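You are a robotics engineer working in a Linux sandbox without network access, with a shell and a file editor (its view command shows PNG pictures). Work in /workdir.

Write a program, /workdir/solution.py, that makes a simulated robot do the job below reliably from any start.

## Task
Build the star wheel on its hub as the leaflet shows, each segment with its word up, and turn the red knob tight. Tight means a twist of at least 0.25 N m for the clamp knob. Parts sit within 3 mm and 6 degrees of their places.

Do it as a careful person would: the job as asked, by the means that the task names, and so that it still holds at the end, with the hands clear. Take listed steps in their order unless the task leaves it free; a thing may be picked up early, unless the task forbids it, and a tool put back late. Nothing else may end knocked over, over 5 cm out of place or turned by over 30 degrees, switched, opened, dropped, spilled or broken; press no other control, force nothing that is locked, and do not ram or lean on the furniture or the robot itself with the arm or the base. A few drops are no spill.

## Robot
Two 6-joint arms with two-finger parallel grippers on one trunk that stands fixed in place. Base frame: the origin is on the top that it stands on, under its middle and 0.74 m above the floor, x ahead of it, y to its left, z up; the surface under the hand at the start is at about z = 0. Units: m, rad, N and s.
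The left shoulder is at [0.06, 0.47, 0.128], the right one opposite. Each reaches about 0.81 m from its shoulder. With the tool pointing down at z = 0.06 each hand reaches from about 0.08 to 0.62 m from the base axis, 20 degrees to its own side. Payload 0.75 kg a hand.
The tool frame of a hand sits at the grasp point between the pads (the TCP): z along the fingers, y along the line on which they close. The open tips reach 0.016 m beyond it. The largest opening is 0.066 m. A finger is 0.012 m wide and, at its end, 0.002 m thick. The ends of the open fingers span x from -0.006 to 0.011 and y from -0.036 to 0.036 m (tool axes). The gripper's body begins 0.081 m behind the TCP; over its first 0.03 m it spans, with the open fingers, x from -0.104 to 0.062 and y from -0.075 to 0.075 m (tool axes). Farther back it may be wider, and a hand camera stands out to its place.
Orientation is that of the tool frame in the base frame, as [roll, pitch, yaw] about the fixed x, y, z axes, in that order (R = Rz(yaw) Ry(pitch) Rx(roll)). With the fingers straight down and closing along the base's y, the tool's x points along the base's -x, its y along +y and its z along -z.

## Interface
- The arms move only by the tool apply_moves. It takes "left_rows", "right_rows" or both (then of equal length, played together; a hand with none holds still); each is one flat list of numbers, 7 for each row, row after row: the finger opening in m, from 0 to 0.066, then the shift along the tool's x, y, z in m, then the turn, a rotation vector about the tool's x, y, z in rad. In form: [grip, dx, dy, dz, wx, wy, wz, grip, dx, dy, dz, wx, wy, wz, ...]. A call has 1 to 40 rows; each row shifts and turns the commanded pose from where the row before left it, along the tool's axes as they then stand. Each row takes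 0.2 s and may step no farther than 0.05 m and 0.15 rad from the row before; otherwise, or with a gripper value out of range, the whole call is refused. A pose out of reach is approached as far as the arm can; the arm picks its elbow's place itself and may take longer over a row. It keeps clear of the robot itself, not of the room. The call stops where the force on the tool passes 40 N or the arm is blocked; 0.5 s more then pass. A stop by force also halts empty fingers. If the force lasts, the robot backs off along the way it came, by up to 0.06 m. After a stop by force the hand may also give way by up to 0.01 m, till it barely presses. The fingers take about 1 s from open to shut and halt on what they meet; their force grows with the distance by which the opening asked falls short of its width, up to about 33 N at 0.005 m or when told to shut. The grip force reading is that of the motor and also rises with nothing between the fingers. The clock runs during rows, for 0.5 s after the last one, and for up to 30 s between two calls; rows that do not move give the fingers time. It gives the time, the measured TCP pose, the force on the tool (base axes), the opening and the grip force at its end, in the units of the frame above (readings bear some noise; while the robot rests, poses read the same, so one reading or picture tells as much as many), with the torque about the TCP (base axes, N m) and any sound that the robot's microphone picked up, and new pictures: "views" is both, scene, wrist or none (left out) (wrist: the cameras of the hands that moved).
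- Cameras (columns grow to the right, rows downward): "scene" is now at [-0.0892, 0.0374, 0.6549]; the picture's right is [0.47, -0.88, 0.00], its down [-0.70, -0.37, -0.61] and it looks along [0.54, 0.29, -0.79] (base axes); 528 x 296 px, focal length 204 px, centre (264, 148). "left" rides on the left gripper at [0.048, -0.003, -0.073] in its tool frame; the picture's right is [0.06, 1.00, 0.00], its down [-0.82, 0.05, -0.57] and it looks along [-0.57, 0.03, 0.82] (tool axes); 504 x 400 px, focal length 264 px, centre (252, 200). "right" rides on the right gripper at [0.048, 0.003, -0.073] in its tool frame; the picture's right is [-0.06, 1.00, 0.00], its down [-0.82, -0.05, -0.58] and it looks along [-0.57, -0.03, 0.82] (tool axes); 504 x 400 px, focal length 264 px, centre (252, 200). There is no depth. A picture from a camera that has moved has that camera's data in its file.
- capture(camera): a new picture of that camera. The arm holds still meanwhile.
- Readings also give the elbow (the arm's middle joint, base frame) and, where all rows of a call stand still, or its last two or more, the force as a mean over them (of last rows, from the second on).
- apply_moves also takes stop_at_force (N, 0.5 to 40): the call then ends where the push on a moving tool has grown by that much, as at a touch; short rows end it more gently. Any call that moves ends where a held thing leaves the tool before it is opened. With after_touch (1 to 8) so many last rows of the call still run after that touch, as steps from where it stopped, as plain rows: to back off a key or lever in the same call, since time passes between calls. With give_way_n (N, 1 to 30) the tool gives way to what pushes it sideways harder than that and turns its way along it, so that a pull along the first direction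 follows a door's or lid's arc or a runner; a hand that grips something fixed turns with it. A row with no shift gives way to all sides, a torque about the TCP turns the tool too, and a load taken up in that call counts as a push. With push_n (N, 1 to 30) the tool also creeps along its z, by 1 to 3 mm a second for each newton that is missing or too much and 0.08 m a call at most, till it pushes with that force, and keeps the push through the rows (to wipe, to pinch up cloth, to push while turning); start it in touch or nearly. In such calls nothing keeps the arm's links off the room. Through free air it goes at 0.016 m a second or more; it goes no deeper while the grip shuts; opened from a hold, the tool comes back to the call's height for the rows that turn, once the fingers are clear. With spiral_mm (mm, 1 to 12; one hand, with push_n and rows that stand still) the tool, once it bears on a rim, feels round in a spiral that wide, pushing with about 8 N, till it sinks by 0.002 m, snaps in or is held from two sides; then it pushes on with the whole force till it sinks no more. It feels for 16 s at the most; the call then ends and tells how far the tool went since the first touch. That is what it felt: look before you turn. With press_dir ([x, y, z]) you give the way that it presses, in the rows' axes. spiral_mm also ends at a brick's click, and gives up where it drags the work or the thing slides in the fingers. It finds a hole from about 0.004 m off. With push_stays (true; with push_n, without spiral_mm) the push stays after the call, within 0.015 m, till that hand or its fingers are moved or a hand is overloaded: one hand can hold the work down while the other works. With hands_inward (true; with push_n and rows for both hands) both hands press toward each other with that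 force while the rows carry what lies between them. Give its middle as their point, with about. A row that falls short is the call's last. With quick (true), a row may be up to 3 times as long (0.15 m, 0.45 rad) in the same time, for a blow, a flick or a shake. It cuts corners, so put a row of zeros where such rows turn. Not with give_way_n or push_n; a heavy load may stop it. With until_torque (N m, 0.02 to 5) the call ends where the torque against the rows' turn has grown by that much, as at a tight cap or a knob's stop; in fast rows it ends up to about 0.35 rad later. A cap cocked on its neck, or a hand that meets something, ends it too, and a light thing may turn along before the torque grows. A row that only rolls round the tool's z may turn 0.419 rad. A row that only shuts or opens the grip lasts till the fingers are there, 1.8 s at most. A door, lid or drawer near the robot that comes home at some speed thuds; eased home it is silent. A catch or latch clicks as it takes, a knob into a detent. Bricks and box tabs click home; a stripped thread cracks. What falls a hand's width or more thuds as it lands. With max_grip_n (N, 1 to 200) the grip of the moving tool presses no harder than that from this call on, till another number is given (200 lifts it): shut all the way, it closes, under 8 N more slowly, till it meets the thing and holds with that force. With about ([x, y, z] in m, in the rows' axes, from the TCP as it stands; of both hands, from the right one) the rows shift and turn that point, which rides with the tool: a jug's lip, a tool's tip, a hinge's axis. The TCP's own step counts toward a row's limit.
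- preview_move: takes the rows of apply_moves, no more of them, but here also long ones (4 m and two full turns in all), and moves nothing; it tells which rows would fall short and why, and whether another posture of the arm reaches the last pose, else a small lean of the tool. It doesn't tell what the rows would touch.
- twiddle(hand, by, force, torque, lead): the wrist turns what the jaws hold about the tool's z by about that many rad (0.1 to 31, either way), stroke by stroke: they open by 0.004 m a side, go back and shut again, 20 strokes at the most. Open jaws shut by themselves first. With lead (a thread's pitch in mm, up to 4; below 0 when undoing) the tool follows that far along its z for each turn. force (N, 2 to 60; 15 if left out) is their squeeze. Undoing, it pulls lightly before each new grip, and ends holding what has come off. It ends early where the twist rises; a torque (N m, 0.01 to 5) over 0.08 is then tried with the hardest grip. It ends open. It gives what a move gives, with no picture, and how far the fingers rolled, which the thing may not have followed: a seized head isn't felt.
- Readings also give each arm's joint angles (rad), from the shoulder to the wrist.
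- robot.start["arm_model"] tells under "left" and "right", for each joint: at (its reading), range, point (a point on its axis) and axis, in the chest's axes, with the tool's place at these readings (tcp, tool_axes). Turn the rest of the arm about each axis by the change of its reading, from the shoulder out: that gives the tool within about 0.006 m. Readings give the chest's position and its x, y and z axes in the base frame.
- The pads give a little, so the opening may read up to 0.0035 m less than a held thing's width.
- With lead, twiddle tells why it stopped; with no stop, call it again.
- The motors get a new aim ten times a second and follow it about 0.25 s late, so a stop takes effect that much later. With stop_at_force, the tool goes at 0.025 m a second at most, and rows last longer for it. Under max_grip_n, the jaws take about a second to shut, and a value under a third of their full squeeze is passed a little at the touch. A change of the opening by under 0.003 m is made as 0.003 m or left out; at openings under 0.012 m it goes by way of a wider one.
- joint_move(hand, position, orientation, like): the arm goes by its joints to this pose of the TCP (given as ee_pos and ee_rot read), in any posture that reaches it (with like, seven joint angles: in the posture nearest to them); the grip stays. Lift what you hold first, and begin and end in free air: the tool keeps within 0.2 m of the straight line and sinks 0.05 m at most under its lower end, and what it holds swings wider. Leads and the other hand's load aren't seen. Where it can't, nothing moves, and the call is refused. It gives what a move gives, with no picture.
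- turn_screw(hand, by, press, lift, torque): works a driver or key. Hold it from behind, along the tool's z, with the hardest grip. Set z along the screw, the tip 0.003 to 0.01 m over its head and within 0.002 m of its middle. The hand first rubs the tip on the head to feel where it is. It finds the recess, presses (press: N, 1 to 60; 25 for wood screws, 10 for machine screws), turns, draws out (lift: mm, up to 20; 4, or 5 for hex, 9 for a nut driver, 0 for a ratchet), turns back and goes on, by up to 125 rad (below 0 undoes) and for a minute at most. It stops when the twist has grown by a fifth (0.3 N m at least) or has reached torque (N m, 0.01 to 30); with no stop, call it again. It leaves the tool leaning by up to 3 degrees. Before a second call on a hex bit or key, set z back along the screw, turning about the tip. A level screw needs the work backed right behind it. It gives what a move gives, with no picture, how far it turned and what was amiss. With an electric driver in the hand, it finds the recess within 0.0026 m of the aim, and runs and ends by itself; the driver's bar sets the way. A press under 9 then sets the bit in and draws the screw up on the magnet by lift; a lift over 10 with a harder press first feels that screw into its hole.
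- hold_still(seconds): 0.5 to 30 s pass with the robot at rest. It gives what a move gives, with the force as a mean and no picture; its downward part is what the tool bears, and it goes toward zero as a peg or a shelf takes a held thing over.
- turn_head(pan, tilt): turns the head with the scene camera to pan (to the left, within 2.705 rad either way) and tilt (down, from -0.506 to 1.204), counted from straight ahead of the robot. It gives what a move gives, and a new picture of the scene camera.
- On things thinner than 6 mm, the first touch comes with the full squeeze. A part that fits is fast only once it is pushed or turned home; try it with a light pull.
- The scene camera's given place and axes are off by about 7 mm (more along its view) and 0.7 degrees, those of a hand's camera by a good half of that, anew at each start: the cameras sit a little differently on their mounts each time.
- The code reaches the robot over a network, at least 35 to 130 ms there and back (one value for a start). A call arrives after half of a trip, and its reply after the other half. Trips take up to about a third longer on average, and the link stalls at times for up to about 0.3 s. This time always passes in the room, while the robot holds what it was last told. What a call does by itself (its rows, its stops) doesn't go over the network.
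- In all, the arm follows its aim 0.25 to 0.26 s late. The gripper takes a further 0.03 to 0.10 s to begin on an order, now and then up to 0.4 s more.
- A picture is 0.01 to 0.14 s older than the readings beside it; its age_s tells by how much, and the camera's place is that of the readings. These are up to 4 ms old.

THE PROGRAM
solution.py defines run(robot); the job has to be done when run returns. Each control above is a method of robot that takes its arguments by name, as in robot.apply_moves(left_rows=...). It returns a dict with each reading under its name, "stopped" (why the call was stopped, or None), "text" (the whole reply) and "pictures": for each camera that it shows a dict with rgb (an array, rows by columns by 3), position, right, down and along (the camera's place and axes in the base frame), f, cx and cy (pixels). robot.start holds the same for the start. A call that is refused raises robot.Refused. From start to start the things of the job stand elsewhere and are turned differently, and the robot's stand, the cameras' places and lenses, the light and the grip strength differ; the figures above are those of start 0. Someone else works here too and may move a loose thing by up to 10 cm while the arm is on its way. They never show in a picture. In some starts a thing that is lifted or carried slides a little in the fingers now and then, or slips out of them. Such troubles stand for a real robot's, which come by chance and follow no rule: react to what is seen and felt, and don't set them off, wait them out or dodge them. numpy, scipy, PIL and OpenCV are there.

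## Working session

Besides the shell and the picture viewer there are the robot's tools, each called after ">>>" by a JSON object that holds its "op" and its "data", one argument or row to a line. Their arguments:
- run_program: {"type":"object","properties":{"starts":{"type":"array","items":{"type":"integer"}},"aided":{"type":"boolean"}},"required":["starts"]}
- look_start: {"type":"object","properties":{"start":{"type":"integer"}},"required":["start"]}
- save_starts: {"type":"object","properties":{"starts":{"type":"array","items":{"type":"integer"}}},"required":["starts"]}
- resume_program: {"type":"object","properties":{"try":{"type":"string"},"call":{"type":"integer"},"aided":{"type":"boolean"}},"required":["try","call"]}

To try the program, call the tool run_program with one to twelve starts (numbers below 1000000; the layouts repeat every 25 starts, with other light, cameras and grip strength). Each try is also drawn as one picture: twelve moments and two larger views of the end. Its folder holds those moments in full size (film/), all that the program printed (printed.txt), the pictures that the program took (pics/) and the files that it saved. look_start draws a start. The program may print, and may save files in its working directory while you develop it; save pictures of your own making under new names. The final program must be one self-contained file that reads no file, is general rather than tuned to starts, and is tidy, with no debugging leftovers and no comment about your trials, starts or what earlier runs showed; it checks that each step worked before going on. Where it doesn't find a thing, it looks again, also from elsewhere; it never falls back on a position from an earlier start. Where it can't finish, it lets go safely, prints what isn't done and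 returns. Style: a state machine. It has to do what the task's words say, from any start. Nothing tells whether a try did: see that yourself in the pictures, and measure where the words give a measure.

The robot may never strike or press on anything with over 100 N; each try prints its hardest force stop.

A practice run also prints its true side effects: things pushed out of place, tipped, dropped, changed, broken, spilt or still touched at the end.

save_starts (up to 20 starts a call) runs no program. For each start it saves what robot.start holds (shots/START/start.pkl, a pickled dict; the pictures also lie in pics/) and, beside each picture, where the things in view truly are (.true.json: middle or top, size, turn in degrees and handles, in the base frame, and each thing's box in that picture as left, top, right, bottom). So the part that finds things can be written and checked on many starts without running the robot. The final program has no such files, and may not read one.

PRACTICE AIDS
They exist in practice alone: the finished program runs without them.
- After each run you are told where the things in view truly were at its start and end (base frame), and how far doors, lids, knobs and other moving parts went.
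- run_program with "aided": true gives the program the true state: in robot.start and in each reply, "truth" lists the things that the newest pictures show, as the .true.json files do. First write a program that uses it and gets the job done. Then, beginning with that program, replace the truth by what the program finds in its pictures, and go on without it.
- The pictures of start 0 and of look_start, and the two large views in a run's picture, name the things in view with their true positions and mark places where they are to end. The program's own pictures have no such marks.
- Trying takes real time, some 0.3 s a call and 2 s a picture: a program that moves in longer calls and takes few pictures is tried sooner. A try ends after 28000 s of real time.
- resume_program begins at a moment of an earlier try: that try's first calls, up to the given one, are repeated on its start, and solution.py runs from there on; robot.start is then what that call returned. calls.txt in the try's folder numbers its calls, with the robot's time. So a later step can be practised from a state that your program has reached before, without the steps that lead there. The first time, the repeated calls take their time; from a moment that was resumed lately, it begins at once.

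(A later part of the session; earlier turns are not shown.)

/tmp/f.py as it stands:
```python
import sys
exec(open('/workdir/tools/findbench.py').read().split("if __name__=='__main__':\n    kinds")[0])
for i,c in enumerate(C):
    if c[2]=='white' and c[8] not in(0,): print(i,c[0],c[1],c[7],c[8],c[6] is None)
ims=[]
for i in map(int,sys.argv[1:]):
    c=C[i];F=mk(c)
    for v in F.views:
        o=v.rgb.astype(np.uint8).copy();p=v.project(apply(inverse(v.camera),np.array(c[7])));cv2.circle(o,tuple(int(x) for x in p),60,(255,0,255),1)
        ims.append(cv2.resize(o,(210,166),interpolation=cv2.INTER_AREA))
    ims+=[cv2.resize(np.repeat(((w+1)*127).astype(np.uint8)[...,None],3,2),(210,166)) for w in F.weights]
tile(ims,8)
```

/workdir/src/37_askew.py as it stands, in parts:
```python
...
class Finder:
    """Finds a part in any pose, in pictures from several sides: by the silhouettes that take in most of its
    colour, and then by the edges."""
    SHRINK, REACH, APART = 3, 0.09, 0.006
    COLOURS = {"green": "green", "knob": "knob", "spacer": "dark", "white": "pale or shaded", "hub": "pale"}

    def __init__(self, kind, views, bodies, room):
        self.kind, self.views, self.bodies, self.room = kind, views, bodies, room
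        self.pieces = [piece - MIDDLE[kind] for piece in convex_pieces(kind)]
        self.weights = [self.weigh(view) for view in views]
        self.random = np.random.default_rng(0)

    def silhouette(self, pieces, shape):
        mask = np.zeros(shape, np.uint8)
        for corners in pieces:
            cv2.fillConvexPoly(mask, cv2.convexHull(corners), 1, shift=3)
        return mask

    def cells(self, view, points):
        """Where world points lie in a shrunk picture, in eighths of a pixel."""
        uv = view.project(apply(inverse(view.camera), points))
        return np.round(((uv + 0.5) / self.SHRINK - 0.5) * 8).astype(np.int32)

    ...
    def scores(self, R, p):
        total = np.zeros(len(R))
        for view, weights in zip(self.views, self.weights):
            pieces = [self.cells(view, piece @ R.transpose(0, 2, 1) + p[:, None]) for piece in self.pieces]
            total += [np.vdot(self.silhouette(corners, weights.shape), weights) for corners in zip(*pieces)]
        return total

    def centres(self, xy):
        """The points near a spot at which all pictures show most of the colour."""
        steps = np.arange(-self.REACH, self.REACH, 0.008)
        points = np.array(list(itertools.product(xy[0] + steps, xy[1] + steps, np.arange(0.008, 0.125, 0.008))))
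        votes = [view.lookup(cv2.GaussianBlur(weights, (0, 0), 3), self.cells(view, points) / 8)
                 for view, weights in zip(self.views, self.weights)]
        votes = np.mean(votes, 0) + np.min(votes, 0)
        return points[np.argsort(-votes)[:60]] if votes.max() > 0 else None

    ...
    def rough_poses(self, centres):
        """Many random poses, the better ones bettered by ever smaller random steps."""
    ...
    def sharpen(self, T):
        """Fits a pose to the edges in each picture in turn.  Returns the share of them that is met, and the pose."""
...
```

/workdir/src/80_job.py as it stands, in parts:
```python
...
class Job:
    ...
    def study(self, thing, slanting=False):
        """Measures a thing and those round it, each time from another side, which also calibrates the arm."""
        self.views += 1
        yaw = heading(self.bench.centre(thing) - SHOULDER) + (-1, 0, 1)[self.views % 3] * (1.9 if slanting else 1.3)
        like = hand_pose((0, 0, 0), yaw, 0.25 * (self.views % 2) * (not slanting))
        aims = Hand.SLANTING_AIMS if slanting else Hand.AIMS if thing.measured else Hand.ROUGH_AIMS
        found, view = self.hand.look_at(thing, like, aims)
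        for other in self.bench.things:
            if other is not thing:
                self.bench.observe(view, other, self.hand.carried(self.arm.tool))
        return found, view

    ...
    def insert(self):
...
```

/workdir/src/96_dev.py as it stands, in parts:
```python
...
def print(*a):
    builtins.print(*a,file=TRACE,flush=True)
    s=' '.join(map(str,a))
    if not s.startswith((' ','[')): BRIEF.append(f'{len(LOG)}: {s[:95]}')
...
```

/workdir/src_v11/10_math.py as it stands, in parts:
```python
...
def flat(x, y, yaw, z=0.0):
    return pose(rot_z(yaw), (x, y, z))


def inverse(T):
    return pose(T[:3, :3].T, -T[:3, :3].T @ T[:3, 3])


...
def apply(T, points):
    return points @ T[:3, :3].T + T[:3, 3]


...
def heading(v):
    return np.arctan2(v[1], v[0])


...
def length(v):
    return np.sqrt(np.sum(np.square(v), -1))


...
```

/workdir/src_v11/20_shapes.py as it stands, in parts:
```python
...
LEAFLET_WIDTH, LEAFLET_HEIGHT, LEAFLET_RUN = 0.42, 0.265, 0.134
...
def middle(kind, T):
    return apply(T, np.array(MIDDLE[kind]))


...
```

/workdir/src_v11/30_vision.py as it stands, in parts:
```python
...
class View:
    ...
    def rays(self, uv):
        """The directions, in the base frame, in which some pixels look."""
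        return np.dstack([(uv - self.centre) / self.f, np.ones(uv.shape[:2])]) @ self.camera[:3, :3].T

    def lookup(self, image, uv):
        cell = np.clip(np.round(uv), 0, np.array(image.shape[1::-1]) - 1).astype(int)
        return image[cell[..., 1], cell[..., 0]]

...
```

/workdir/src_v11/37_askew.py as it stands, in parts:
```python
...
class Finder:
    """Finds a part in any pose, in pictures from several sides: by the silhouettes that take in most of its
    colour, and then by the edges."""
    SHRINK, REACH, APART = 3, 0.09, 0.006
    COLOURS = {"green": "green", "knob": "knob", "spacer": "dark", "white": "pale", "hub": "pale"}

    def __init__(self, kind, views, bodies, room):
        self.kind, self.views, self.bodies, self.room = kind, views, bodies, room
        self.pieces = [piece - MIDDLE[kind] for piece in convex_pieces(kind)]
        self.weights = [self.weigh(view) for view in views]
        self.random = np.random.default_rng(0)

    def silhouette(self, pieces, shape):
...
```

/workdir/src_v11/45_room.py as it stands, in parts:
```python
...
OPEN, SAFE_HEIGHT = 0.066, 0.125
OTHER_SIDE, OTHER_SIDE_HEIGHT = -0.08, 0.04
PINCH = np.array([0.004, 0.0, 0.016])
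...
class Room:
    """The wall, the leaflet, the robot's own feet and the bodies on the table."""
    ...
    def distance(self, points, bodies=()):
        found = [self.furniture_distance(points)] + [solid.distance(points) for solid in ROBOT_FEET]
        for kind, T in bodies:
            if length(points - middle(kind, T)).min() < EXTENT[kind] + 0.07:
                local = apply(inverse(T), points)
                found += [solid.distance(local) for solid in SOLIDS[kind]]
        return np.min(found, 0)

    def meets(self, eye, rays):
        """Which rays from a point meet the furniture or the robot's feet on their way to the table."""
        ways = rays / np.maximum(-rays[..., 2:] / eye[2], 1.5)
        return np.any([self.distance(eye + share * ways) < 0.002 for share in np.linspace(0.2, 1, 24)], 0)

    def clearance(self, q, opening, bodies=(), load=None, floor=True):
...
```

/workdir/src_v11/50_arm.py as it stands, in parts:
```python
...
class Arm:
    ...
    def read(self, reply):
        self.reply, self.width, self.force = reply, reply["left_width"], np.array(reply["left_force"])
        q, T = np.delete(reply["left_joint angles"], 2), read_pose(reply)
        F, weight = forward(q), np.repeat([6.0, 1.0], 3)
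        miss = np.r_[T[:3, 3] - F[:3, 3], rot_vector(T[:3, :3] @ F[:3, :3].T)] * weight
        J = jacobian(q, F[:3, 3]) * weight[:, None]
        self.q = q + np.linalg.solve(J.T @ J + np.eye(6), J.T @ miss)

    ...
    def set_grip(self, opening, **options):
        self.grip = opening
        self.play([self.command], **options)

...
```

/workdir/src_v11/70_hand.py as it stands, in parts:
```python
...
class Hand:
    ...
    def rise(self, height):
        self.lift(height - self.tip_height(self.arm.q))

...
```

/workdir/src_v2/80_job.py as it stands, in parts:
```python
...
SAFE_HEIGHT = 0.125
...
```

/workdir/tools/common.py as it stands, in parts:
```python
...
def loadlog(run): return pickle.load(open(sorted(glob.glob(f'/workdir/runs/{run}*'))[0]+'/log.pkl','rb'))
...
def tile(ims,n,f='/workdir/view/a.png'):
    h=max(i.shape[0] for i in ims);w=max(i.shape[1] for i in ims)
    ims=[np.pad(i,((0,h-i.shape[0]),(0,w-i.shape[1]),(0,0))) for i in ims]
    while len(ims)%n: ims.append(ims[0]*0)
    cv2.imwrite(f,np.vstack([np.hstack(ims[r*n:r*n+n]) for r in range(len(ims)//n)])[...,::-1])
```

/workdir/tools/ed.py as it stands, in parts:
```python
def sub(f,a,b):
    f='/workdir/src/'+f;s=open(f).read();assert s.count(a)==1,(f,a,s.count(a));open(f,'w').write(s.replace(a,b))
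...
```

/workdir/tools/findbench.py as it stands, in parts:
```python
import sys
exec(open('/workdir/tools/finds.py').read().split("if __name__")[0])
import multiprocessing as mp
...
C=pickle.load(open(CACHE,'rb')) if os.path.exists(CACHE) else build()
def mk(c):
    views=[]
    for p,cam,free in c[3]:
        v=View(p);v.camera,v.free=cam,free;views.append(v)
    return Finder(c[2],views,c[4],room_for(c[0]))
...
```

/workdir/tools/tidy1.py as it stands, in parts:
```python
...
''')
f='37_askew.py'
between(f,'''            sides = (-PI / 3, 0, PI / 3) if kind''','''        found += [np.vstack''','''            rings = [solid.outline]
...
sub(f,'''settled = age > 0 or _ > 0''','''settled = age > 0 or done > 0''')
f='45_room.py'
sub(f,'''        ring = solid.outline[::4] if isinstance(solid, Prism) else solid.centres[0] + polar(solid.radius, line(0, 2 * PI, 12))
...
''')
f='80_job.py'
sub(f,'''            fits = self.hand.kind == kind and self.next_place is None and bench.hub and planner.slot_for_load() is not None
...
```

View /workdir/view/a.png

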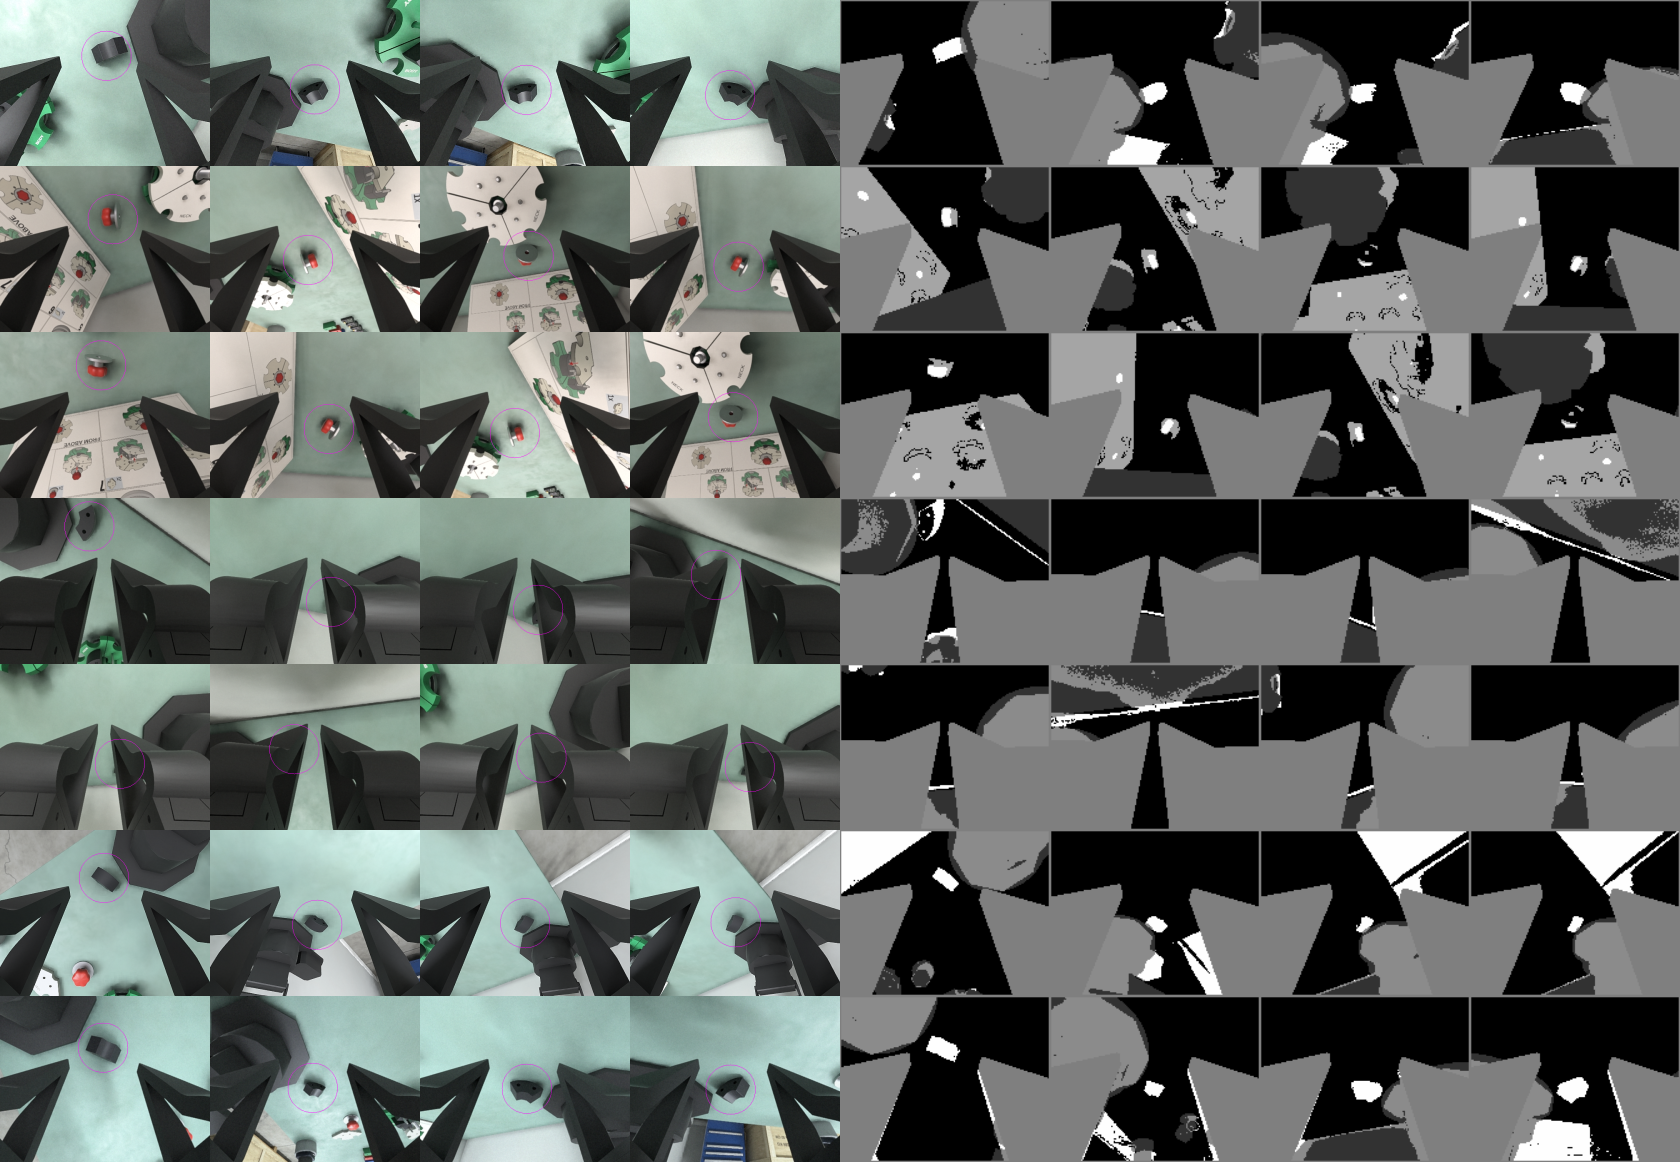

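```bash
cd /workdir && cat > /tmp/e.py <<'E'
import sys;sys.path.insert(0,'/workdir/tools')
from ed import *
sub('37_askew.py','''        total = np.zeros(len(R))
        for view, weights in zip(self.views, self.weights):
            pieces = [self.cells(view, piece @ R.transpose(0, 2, 1) + p[:, None]) for piece in self.pieces]
            total += [np.vdot(self.silhouette(corners, weights.shape), weights) for corners in zip(*pieces)]
        return total
''','''        """The weights that some poses' silhouettes take in, summed as areas at the part's distance."""
        total = np.zeros(len(R))
        for view, weights in zip(self.views, self.weights):
            pieces = [self.cells(view, piece @ R.transpose(0, 2, 1) + p[:, None]) for piece in self.pieces]
            sums = [np.vdot(self.silhouette(corners, weights.shape), weights) for corners in zip(*pieces)]
            total += sums * apply(inverse(view.camera), p)[:, 2] ** 2
        return total
''')
sub('37_askew.py','''        votes = [view.lookup(cv2.GaussianBlur(weights, (0, 0), 3), self.cells(view, points) / 8)
                 for view, weights in zip(self.views, self.weights)]
        votes = np.mean(votes, 0) + np.min(votes, 0)
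''','''        votes = [view.lookup(cv2.GaussianBlur(weights, (0, 0), 2), self.cells(view, points) / 8)
                 for view, weights in zip(self.views, self.weights)]
        votes = np.mean(votes, 0) + np.sort(votes, 0)[:2].mean(0)
''')
sub('45_room.py','''        """Which rays from a point meet the furniture or the robot's feet on their way to the table."""
        ways = rays / np.maximum(-rays[..., 2:] / eye[2], 1.5)
        return np.any([self.distance(eye + share * ways) < 0.002 for share in np.linspace(0.2, 1, 24)], 0)
''','''        """Which rays from a point meet the furniture or the robot's feet, or miss the table near by."""
        ways = rays / np.maximum(-rays[..., 2:] / eye[2], 1.5)
        astray = ((eye + ways)[..., 0] < TABLE_BACK) | ((eye + ways)[..., 2] > 0.001)
        return astray | np.any([self.distance(eye + share * ways) < 0.002 for share in np.linspace(0.2, 1, 24)], 0)
''')
sub('45_room.py','OTHER_SIDE, OTHER_SIDE_HEIGHT = -0.08, 0.04','OTHER_SIDE, OTHER_SIDE_HEIGHT, TABLE_BACK = -0.08, 0.04, -0.06')
E
python3 /tmp/e.py; export OMP_NUM_THREADS=1 OPENBLAS_NUM_THREADS=1; time J=2 python3 tools/findbench.py all2 green,spacer,knob,white,hub
```

```text
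Counter({'spacer': 62, 'green': 49, 'white': 22, 'knob': 6, 'hub': 3})
10 027_start106 0 hub [0.303, 0.257, 0.046] 0 share 0.7 err 0.018
14 028_start2 3 white [0.27, 0.233, 0.07] 0 share 0.93 err 0.134
15 028_start2 4 white [0.27, 0.233, 0.07] 0 share 0.29 err 0.165
17 028_start2 6 white [0.27, 0.233, 0.07] 0 share 0.92 err 0.134
18 028_start2 7 white [0.27, 0.233, 0.07] 0 share 0.23 err 0.154
62 028_start221 2 spacer [0.406, 0.202, 0.049] 5 share 0.41 err 0.014
69 029_start305 1 white [0.328, 0.279, 0.07] 0 share 0.31 err 0.067
70 029_start305 3 white [0.328, 0.279, 0.07] 0 share 0.85 err 0.068
71 029_start311 0 knob [0.396, 0.149, 0.094] 0 share 0.42 err 0.018
72 029_start311 2 knob [0.396, 0.149, 0.094] 0 share 0.35 err 0.009
75 033_start5009 0 hub [0.407, 0.2, 0.046] 0 share 0.9 err 0.018
76 038_start5008 0 hub [0.323, 0.211, 0.046] 0 share 0.92 err 0.018
78 045_start9107 0 green [0.491, 0.497, 0.007] 0 share 0.33 err 0.014
79 045_start9107 1 green [0.205, 0.388, 0.007] 0 share 0.38 err 0.027
80 045_start9107 2 green [0.356, 0.359, 0.007] 0 share 0.38 err 0.013
81 045_start9107 3 spacer [0.492, 0.159, 0.014] 0 share 0.55 err 0.012
82 045_start9107 4 white [0.447, 0.038, 0.006] 0 share 0.34 err 0.158
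83 045_start9107 6 spacer [0.146, 0.121, 0.014] 0 share 0.0 err 0.149
84 045_start9107 7 white [0.326, 0.036, 0.006] 0 share 0.95 err 0.114
87 045_start9107 10 spacer [0.146, 0.121, 0.014] 0 share 0.45 err 0.131
88 045_start9107 12 spacer [0.219, 0.208, 0.014] 0 share 0.44 err 0.176
89 045_start9107 14 spacer [0.146, 0.121, 0.014] 0 share 0.54 err 0.192
90 045_start9110 0 knob [0.462, 0.195, 0.018] 0 share 0.88 err 0.013
91 045_start9110 1 white [0.454, -0.01, 0.006] 0 share 0.95 err 0.014
92 045_start9110 2 white [0.308, 0.022, 0.006] 0 share 0.94 err 0.138
93 048_start10018 0 spacer [0.147, 0.335, 0.015] 90 share 0.57 err 0.004
99 049_start10018 0 spacer [0.147, 0.335, 0.015] 90 share 0.58 err 0.004
101 050_start11001 0 spacer [0.201, 0.289, 0.016] 90 share 0.84 err 0.014
102 050_start11002 1 white [0.315, 0.179, 0.07] 0 share 0.29 err 0.118
120 050_start11010 16 white [0.303, 0.073, 0.033] 90 share 0.9 err 0.014
121 050_start11010 17 white [0.303, 0.073, 0.033] 90 share 0.92 err 0.013
127 050_start11013 5 knob [0.471, 0.338, 0.025] 105 share 0.36 err 0.185
128 050_start11013 6 knob [0.471, 0.338, 0.025] 105 share 0.26 err 0.136
130 050_start11014 2 spacer [0.187, 0.526, 0.014] 0 share 0.31 err 0.162
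131 050_start11014 3 spacer [0.193, 0.524, 0.014] 0 share 0.52 err 0.012
132 050_start11014 4 spacer [0.213, 0.519, 0.015] 90 share 0.1 err 0.155
135 050_start11018 2 spacer [0.364, 0.143, 0.05] 0 share 0.49 err 0.014
105 of 142
real	5m0.212s
user	9m44.065s
sys	0m2.136s
```

```bash
cd /workdir && cat > /tmp/h.py <<'E'
import sys
exec(open('/workdir/tools/findbench.py').read().split("if __name__=='__main__':\n    kinds")[0])
def scores_raw(self,R,p):
    total = np.zeros(len(R))
    for view, weights in zip(self.views, self.weights):
        pieces = [self.cells(view, piece @ R.transpose(0, 2, 1) + p[:, None]) for piece in self.pieces]
        total += [np.vdot(self.silhouette(corners, weights.shape), weights) for corners in zip(*pieces)]
    return total
def centres(self,xy,sig,k):
    steps = np.arange(-self.REACH, self.REACH, 0.008)
    points = np.array(list(itertools.product(xy[0] + steps, xy[1] + steps, np.arange(0.008, 0.125, 0.008))))
    votes = [view.lookup(cv2.GaussianBlur(weights, (0, 0), sig), self.cells(view, points) / 8) for view, weights in zip(self.views, self.weights)]
    votes = np.mean(votes, 0) + np.sort(votes, 0)[:k].mean(0)
    return points[np.argsort(-votes)[:60]]
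def run(a):
    i,norm,sig,k=a
    c=C[i];F=mk(c)
    if not norm: F.scores=lambda R,p:scores_raw(F,R,p)
    ce=centres(F,c[5],sig,k)
    s,T=max((F.sharpen(T) for T in F.rough_poses(ce)),key=lambda f:f[0])
    return f'{s:.2f}/{length(middle(c[2],T)-c[7])*1000:3.0f}/{(length(ce-c[7])<0.02).sum():2d}'
V=[(0,3,1),(1,3,1),(0,2,2),(1,2,2),(1,2,1)]
I=[10,62,69,72,110,112,125,127,128,131,134]
with mp.Pool(2) as p: R=p.map(run,[(i,*v) for i in I for v in V],1)
print(V)
for n,i in enumerate(I): print(i,C[i][2],R[n*len(V):(n+1)*len(V)])
E
export OMP_NUM_THREADS=1 OPENBLAS_NUM_THREADS=1; time python3 /tmp/h.py; python3 /tmp/f.py 62 69 72 131 >/dev/null
```

```text
[(0, 3, 1), (1, 3, 1), (0, 2, 2), (1, 2, 2), (1, 2, 1)]
10 hub ['0.88/ 18/ 0', '0.88/ 18/ 0', '0.88/ 18/ 0', '0.70/ 18/ 0', '0.70/ 18/ 0']
62 spacer ['0.93/  8/33', '0.40/ 14/33', '0.93/  8/28', '0.41/ 14/28', '0.39/ 14/30']
69 white ['0.85/ 67/ 0', '0.85/ 67/ 0', '0.35/ 68/ 0', '0.31/ 67/ 0', '0.85/ 67/ 0']
72 knob ['0.90/ 13/32', '0.44/ 11/32', '0.83/ 13/31', '0.35/  9/31', '0.36/ 19/32']
110 spacer ['0.95/ 10/32', '0.95/ 10/32', '0.95/ 10/34', '0.95/ 10/34', '0.95/ 10/34']
112 spacer ['0.96/ 11/36', '0.96/ 11/36', '0.96/ 11/37', '0.96/ 11/37', '0.96/ 11/36']
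125 spacer ['0.68/  7/40', '0.87/  5/40', '0.87/  5/40', '0.87/  5/40', '0.87/  5/40']
127 knob ['0.31/178/ 6', '0.41/183/ 6', '0.33/182/24', '0.36/185/24', '0.38/186/ 9']
128 knob ['0.32/137/ 0', '0.34/131/ 0', '0.29/141/ 4', '0.26/136/ 4', '0.33/133/ 0']
131 spacer ['0.73/  8/23', '0.79/  6/23', '0.49/ 14/18', '0.52/ 12/18', '0.67/  8/19']
134 spacer ['0.68/  8/44', '0.71/  8/44', '0.66/  8/41', '0.86/  5/41', '0.64/  5/42']
real	2m1.589s
user	3m56.816s
sys	0m0.918s
```

View /workdir/view/a.png

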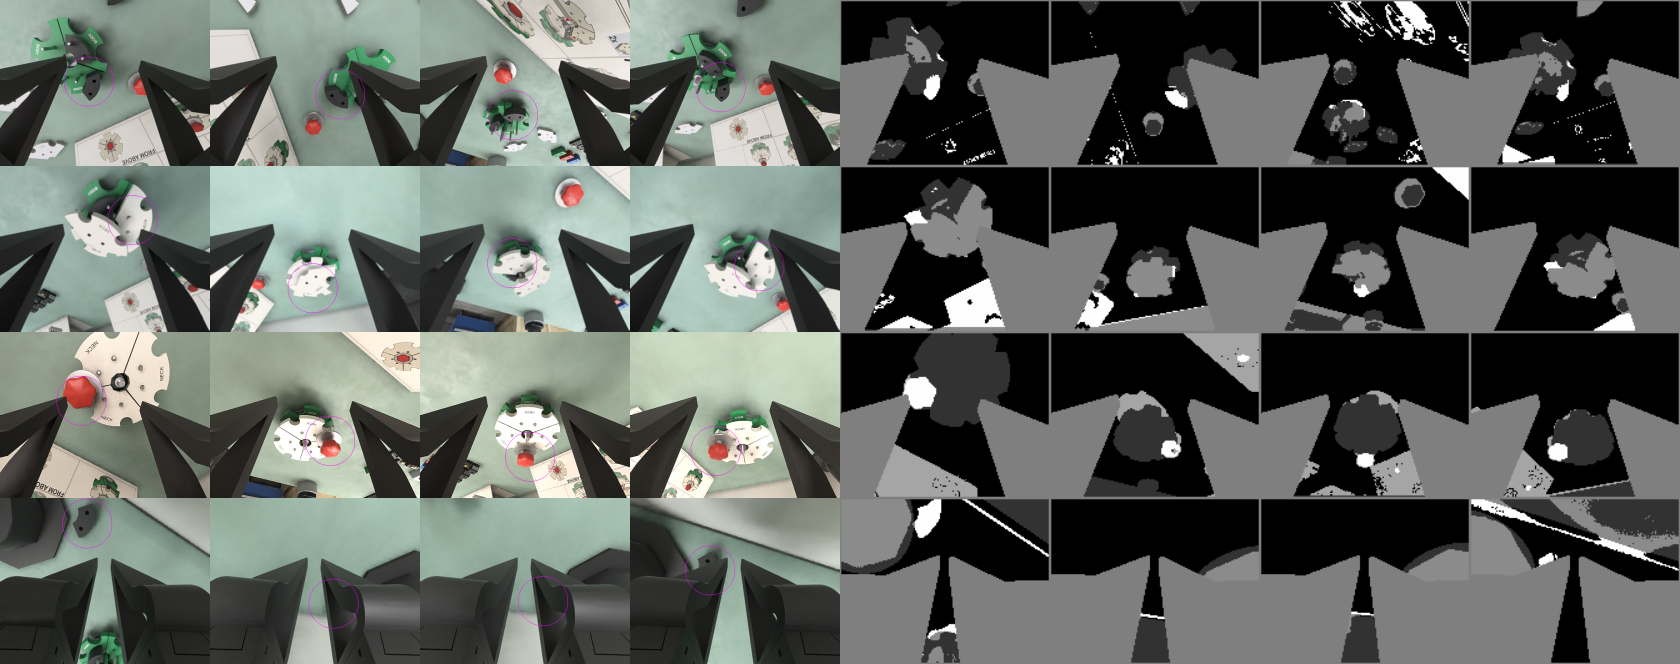

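```bash
cd /workdir && cp src_v11/37_askew.py src/37_askew.py && cat > /tmp/e.py <<'E'
import sys;sys.path.insert(0,'/workdir/tools')
from ed import *
sub('37_askew.py','''"white": "pale", "hub": "pale"}''','''"white": "pale or shaded", "hub": "pale"}''')
E
python3 /tmp/e.py; diff src_v11/37_askew.py src/37_askew.py; cat > /tmp/h2.py <<'E'
import sys
exec(open('/workdir/tools/findbench.py').read().split("if __name__=='__main__':\n    kinds")[0])
L=loadlog('050_start11013');lf=[t for t in L[0][2]['truth'] if 'star wheel leaflet' in t['name']][0];print(lf['centre'],lf['yaw'])
def room_for(run):
    r=Room();r.wall=flat(0.35,0.62,0);r.doubt=0.006;r.leaflet=flat(lf['centre'][0]-LEAFLET_RUN/2,lf['centre'][1],np.radians(lf['yaw']+90));return r
ims=[]
for i in(127,128,129):
    c=C[i];F=mk(c);print(i,c[0],c[2],c[7],c[6] is None)
    ce=F.centres(c[5])
    if ce is not None:
        s,T=max((F.sharpen(T) for T in F.rough_poses(ce)),key=lambda f:f[0]);print(s,length(middle(c[2],T)-c[7]),(length(ce-c[7])<0.02).sum())
    for v in F.views:
        o=v.rgb.astype(np.uint8).copy();ims.append(cv2.resize(o,(420,332),interpolation=cv2.INTER_AREA))
    ims+=[cv2.resize(np.repeat(((w+1)*127).astype(np.uint8)[...,None],3,2),(420,332)) for w in F.weights]
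tile(ims[:16],4)
E
python3 /tmp/h2.py
```

```text
43c43
<     COLOURS = {"green": "green", "knob": "knob", "spacer": "dark", "white": "pale", "hub": "pale"}
---
>     COLOURS = {"green": "green", "knob": "knob", "spacer": "dark", "white": "pale or shaded", "hub": "pale"}Traceback (most recent call last):
  File "/tmp/h2.py", line 3, in <module>
    L=loadlog('050_start11013');lf=[t for t in L[0][2]['truth'] if 'star wheel leaflet' in t['name']][0];print(lf['centre'],lf['yaw'])
                                   ~~~~~~~~~~~~~~~~~~~~~~~~~~~~~~~~~~~~~~~~~~~~~~~~~~~~~~~~~~~~~~~~~~^^^
IndexError: list index out of range
```

View /workdir/view/a.png

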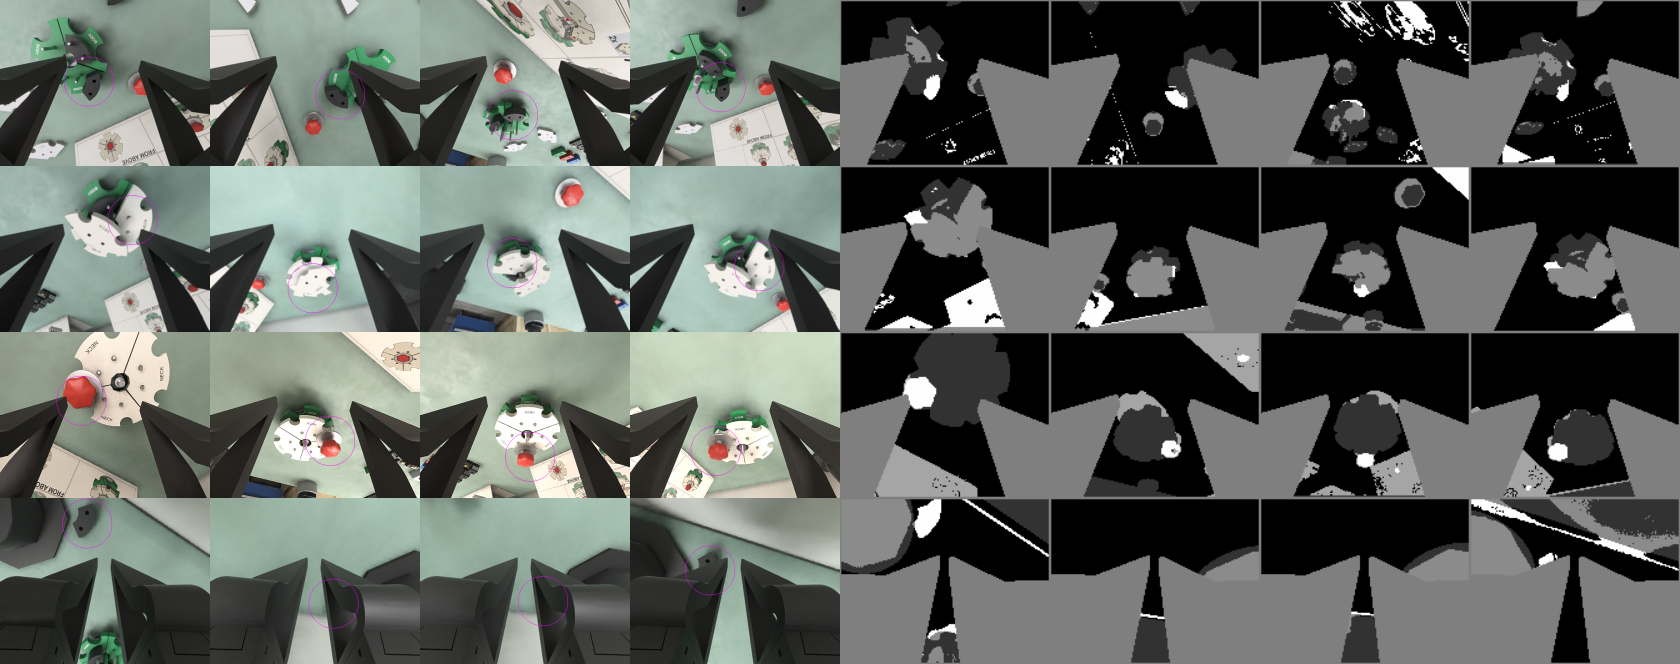

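```bash
cd /workdir && sed -i "s/lf=\[t for t in L\[0\]\[2\]\['truth'\] if/lf=[t for l in L for t in l[2].get('truth') or [] if/" /tmp/h2.py && python3 /tmp/h2.py
```

```text
[0.666, 0.314, 0.133] -91.0
127 050_start11013 knob [0.471, 0.338, 0.025] True
128 050_start11013 knob [0.471, 0.338, 0.025] False
0.3989769820971867 0.006946475327108502 24
129 050_start11014 green [0.478, 0.486, 0.033] False
0.8975979772439949 0.0070037959441842474 31
```

View /workdir/view/a.png

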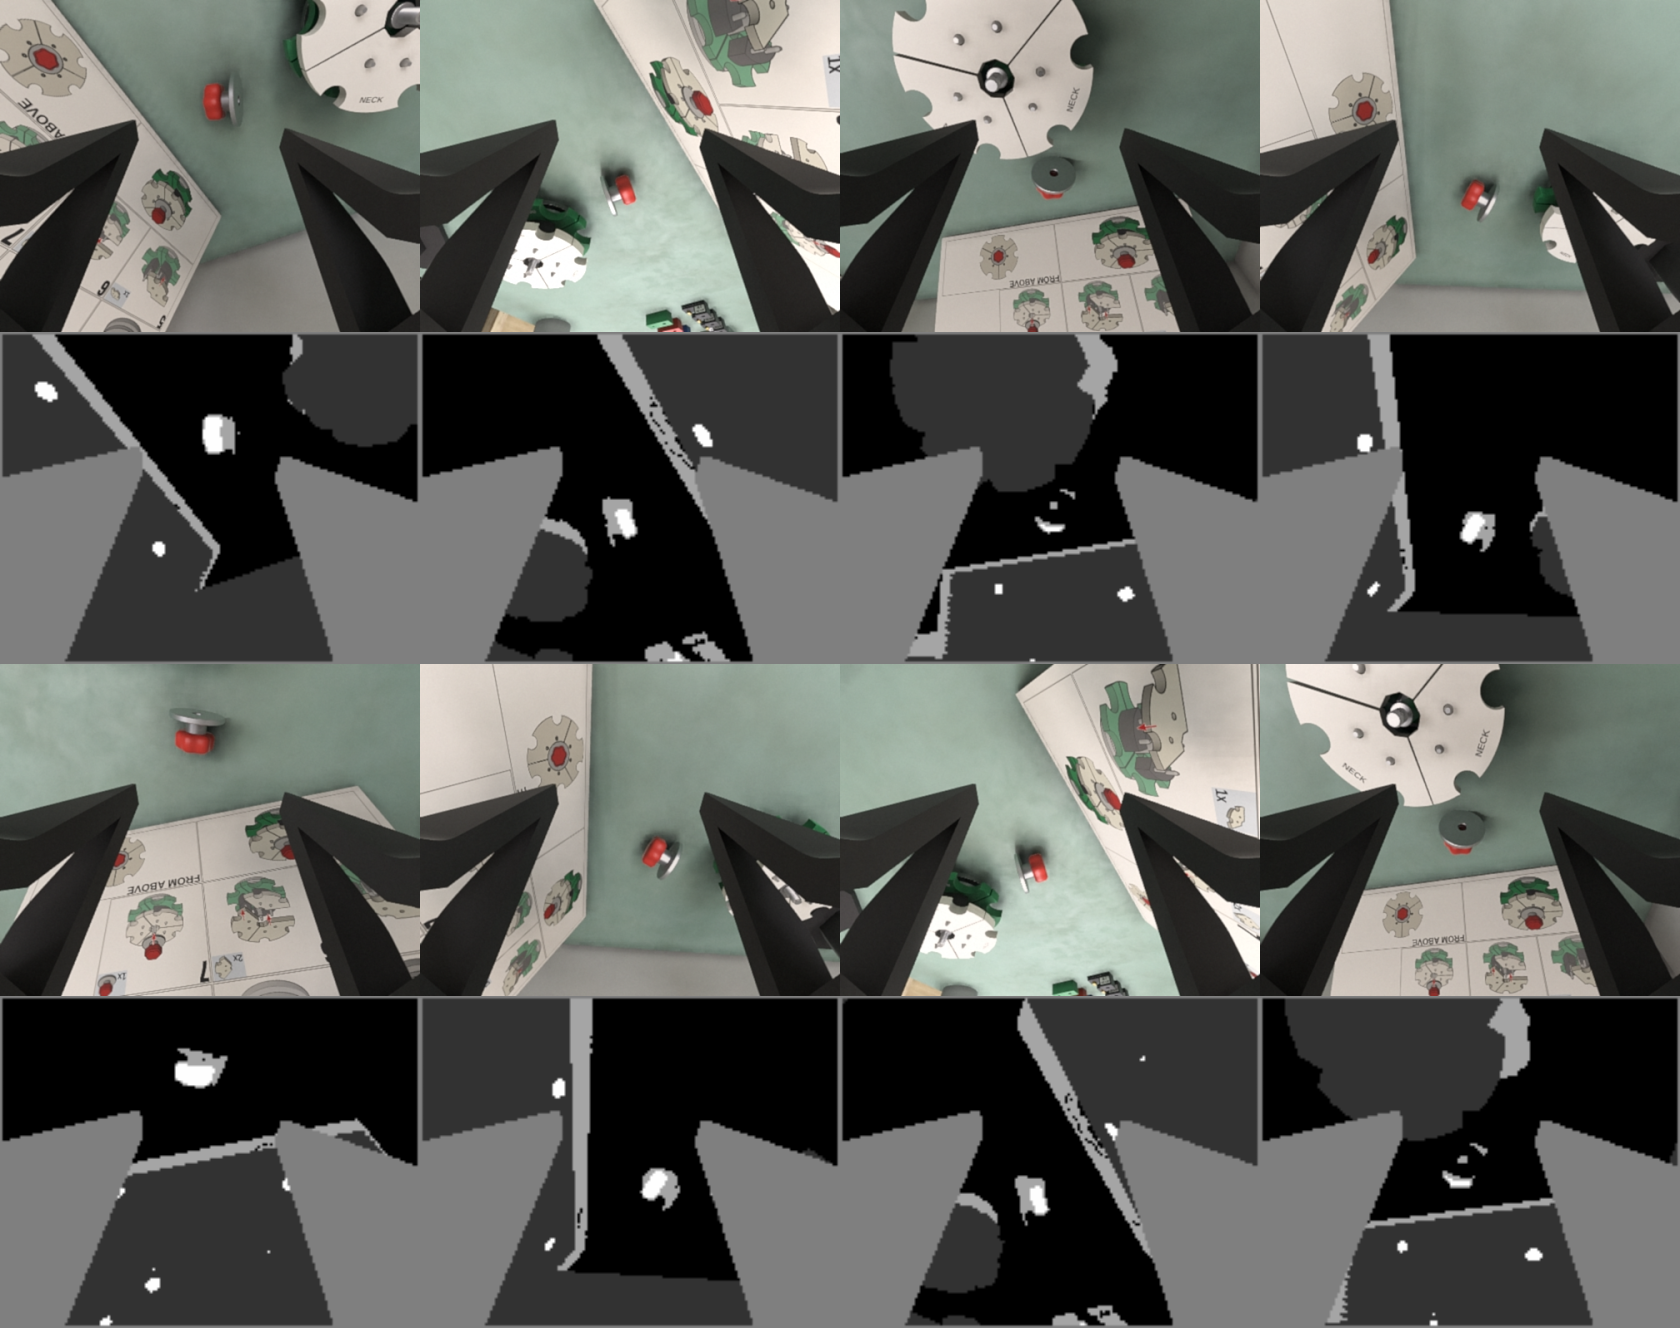

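```bash
cd /workdir && cat > /tmp/h3.py <<'E'
import sys
exec(open('/workdir/tools/findbench.py').read().split("if __name__=='__main__':\n    kinds")[0])
LF={}
def room_for(run):
    if run not in LF:
        L=loadlog(run);LF[run]=[t for l in L for t in l[2].get('truth') or [] if 'star wheel leaflet' in t['name']][0]
    lf=LF[run]
    r=Room();r.wall=flat(0.35,0.62,0);r.doubt=0.006;r.leaflet=flat(lf['centre'][0]-LEAFLET_RUN/2-0.008,lf['centre'][1],np.radians(lf['yaw']+90));return r
def run(a):
    i,size,w,seed=a
    c=C[i];F=mk(c);F.random=np.random.default_rng(seed)
    for W in F.weights:
        if size: W[(cv2.dilate((W>0.9).astype(np.uint8),cv2.getStructuringElement(cv2.MORPH_ELLIPSE,(size,size)))>0)&(W<0)]=w
    ce=F.centres(c[5])
    if ce is None: return 'none'
    s,T=max((F.sharpen(T) for T in F.rough_poses(ce)),key=lambda f:f[0])
    return f'{s:.2f}'
I=[i for i,c in enumerate(C) if c[2]=='knob']
for i in I: room_for(C[i][0])
V=[(0,0,0),(0,0,1),(25,-0.3,0),(25,-0.3,1),(25,-0.1,0),(25,-0.1,1)]
with mp.Pool(2) as p: R=p.map(run,[(i,*v) for i in I for v in V],1)
print(V)
for n,i in enumerate(I): print(i,C[i][0],C[i][8],R[n*len(V):(n+1)*len(V)])
E
export OMP_NUM_THREADS=1 OPENBLAS_NUM_THREADS=1; time python3 /tmp/h3.py
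```

```text
[(0, 0, 0), (0, 0, 1), (25, -0.3, 0), (25, -0.3, 1), (25, -0.1, 0), (25, -0.1, 1)]
71 029_start311 0 ['0.39', '0.89', '0.89', '0.89', '0.55', '0.89']
72 029_start311 0 ['0.90', '0.89', '0.64', '0.58', '0.53', '0.90']
90 045_start9110 0 ['0.89', '0.89', '0.89', '0.88', '0.89', '0.89']
104 050_start11002 180 ['0.87', '0.89', '0.89', '0.88', '0.88', '0.88']
127 050_start11013 105 ['none', 'none', '0.30', '0.29', '0.23', '0.23']
128 050_start11013 105 ['0.74', '0.47', '0.30', '0.29', '0.25', '0.25']
real	1m9.136s
user	2m13.693s
sys	0m0.985s
```

```bash
cd /workdir && cat > /tmp/e.py <<'E'
import sys;sys.path.insert(0,'/workdir/tools')
from ed import *
sub('80_job.py','''        self.views += 1
        yaw = heading(''','''        self.views += 1
        if self.arm.grip < OPEN:
            self.hand.rise(SAFE_HEIGHT)
            self.arm.set_grip(OPEN)
        yaw = heading(''')
E
python3 /tmp/e.py; cat src/50_arm.py | sed -n 60,153p; export OMP_NUM_THREADS=1 OPENBLAS_NUM_THREADS=1; time J=2 python3 tools/findbench.py all3 green,spacer,knob,white,hub | grep -v "^.* 045_"
```

```text
    def follow(self, path, pace=1.0, bearing=0.0, **options):
        """Takes the joints along a path, the fingertips bearing down with so many newtons."""
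        commands, last, lead = [], self.q, np.clip(self.command - self.q - self.bias, -self.DEAD_BAND, self.DEAD_BAND)
        for q in path:
            lead = np.clip(lead + 5 * (q - last), -self.DEAD_BAND, self.DEAD_BAND)
            commands.append(q + self.bias + lead + bearing * self.per_newton(q, PINCH))
            last = q
        stop = self.play(commands, pace, **options)
        if not stop and not bearing:
            self.bias = np.clip(self.bias + 0.6 * (last - self.q), -0.035, 0.035)
        return stop

    def nudge(self, change, **options):
        """Moves the joints a little, first taking up the dead band of those that turn round."""
        way = np.sign(change) * np.clip(np.abs(change) / 0.001, 0, 1)
        slack = np.maximum(0.7 * self.DEAD_BAND - np.sign(change) * (self.command - self.q - self.bias), 0)
        return self.play([self.command + change + way * slack], **options)

    def miss(self, target, point):
        """The shift of a point of the tool, and the turn, that are lacking to a true pose."""
        T = self.tool
        return np.r_[apply(target, point) - apply(T, point), rot_vector(target[:3, :3] @ T[:3, :3].T)]

    def correction(self, miss, point):
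        """Joint changes that make up for a miss, sparing the joints with much friction."""
        weight = 1 / np.array([0.0002, 0.0002, 0.0006, 0.006, 0.006, 0.003])
        J = jacobian(self.q, apply(forward(self.q), point)) * weight[:, None]
        against = np.linalg.solve(J, miss * weight) * (self.command - self.q - self.bias) < 0
        cost = np.where(against, self.DEAD_BAND / 0.004, 0.3) / 0.004
        return np.linalg.solve(J.T @ J + np.diag(cost ** 2), J.T @ (miss * weight))

    def settle(self, target, point=PINCH, within=0.0006, tries=8):
        """Works a point of the tool to its place, but no deeper once the hand rests on something."""
        for _ in range(tries):
            miss = self.miss(target, point)
            if self.force[2] > self.TOUCH:
                miss[2] = max(miss[2], 0.0)
            if length(miss / (1, 1, 2, 25, 25, 15)) < within:
                return True
            if self.nudge(self.correction(miss, point)):
                raise Trouble("the hand met something")
        return False

    def per_newton(self, q, point):
        """How far the command has to lead the joints for each newton with which a point presses down."""
        return -jacobian(q, apply(forward(q), point))[2] / self.STIFFNESS

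    def press(self, force, point):
        """Bears straight down on what the fingers touch."""
        per_newton = self.per_newton(self.q, point)
        command, lacking = self.q + self.bias, 0.8 * force
        for _ in range(4):
            command = command + per_newton * lacking
            if self.play([(self.command + command) / 2, command]):
                raise Trouble("pressing down was stopped")
            lacking = np.clip(force - self.force[2], -8, 8)
            if abs(lacking) < 3.5:
                break

    def relax(self):
        self.play([self.q + self.bias])

    def roll(self, angle, **options):
        """Turns the hand about its own axis, clockwise as seen from behind."""
        return self.play([self.command - np.eye(6)[5] * angle], **options)

    def twist(self):
        """The torque that resists a clockwise roll, as a mean of a few readings."""
        torques = []
        for _ in range(3):
            torques.append(-read_pose(self.reply)[:3, 2] @ self.reply["left_ft_torque"])
            self.play([self.command])
        return np.mean(torques)

    def set_grip(self, opening, **options):
        self.grip = opening
        self.play([self.command], **options)

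    def look(self):
        view = View(self.robot.capture(camera="left")["pictures"]["left"])
        view.joints, view.camera = self.q, self.tool @ self.survey.mount()
        self.mask_fingers(view)
        return view

    def mask_fingers(self, view):
        corners = np.array([(0.0086, 0, 0.016), (-0.0005, 0, 0.016), (-0.0243, 0.0062, -0.0535),
                            (0.0212, 0.0195, -0.0372)]) + (0, self.width / 2, 0)
        for side in (1, -1):
            front, back, heel, ridge = view.project(apply(inverse(self.survey.mount()), corners * (1, side, 1)))
            beyond = [heel + (side * 600, 80), ridge + (side * 600, -10)]
            outline = [np.round([front, back, heel + 0.2 * (heel - back), *beyond, ridge]).astype(np.int32)]
            cv2.fillPoly(view.free, outline, 0)
            cv2.polylines(view.free, outline, True, 0, 7)

Counter({'spacer': 62, 'green': 49, 'white': 22, 'knob': 6, 'hub': 3})
10 027_start106 0 hub [0.303, 0.257, 0.046] 0 share 0.88 err 0.018
14 028_start2 3 white [0.27, 0.233, 0.07] 0 share 0.93 err 0.134
15 028_start2 4 white [0.27, 0.233, 0.07] 0 share 0.71 err 0.111
17 028_start2 6 white [0.27, 0.233, 0.07] 0 share 0.92 err 0.134
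18 028_start2 7 white [0.27, 0.233, 0.07] 0 share 0.59 err 0.124
69 029_start305 1 white [0.328, 0.279, 0.07] 0 share 0.85 err 0.067
70 029_start305 3 white [0.328, 0.279, 0.07] 0 share 0.85 err 0.068
71 029_start311 0 knob [0.396, 0.149, 0.094] 0 share 0.38 err 0.014
72 029_start311 2 knob [0.396, 0.149, 0.094] 0 share 0.9 err 0.013
75 033_start5009 0 hub [0.407, 0.2, 0.046] 0 share 0.9 err 0.018
76 038_start5008 0 hub [0.323, 0.211, 0.046] 0 share 0.92 err 0.018
93 048_start10018 0 spacer [0.147, 0.335, 0.015] 90 share 0.48 err 0.004
99 049_start10018 0 spacer [0.147, 0.335, 0.015] 90 share 0.57 err 0.004
101 050_start11001 0 spacer [0.201, 0.289, 0.016] 90 share 0.84 err 0.014
102 050_start11002 1 white [0.315, 0.179, 0.07] 0 share 0.29 err 0.109
120 050_start11010 16 white [0.303, 0.073, 0.033] 90 share 0.9 err 0.014
121 050_start11010 17 white [0.303, 0.073, 0.033] 90 share 0.92 err 0.013
125 050_start11013 3 spacer [0.247, 0.433, 0.02] 90 share 0.68 err 0.007
127 050_start11013 5 knob [0.471, 0.338, 0.025] 105 share 0 err 9
128 050_start11013 6 knob [0.471, 0.338, 0.025] 105 share 0.32 err 0.137
130 050_start11014 2 spacer [0.187, 0.526, 0.014] 0 share 0.35 err 0.185
132 050_start11014 4 spacer [0.213, 0.519, 0.015] 90 share 0.22 err 0.18
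134 050_start11018 0 spacer [0.062, 0.321, 0.016] 90 share 0.68 err 0.008
135 050_start11018 2 spacer [0.364, 0.143, 0.05] 0 share 0 err 9
106 of 142
real	3m54.176s
user	7m39.220s
sys	0m1.671s
```

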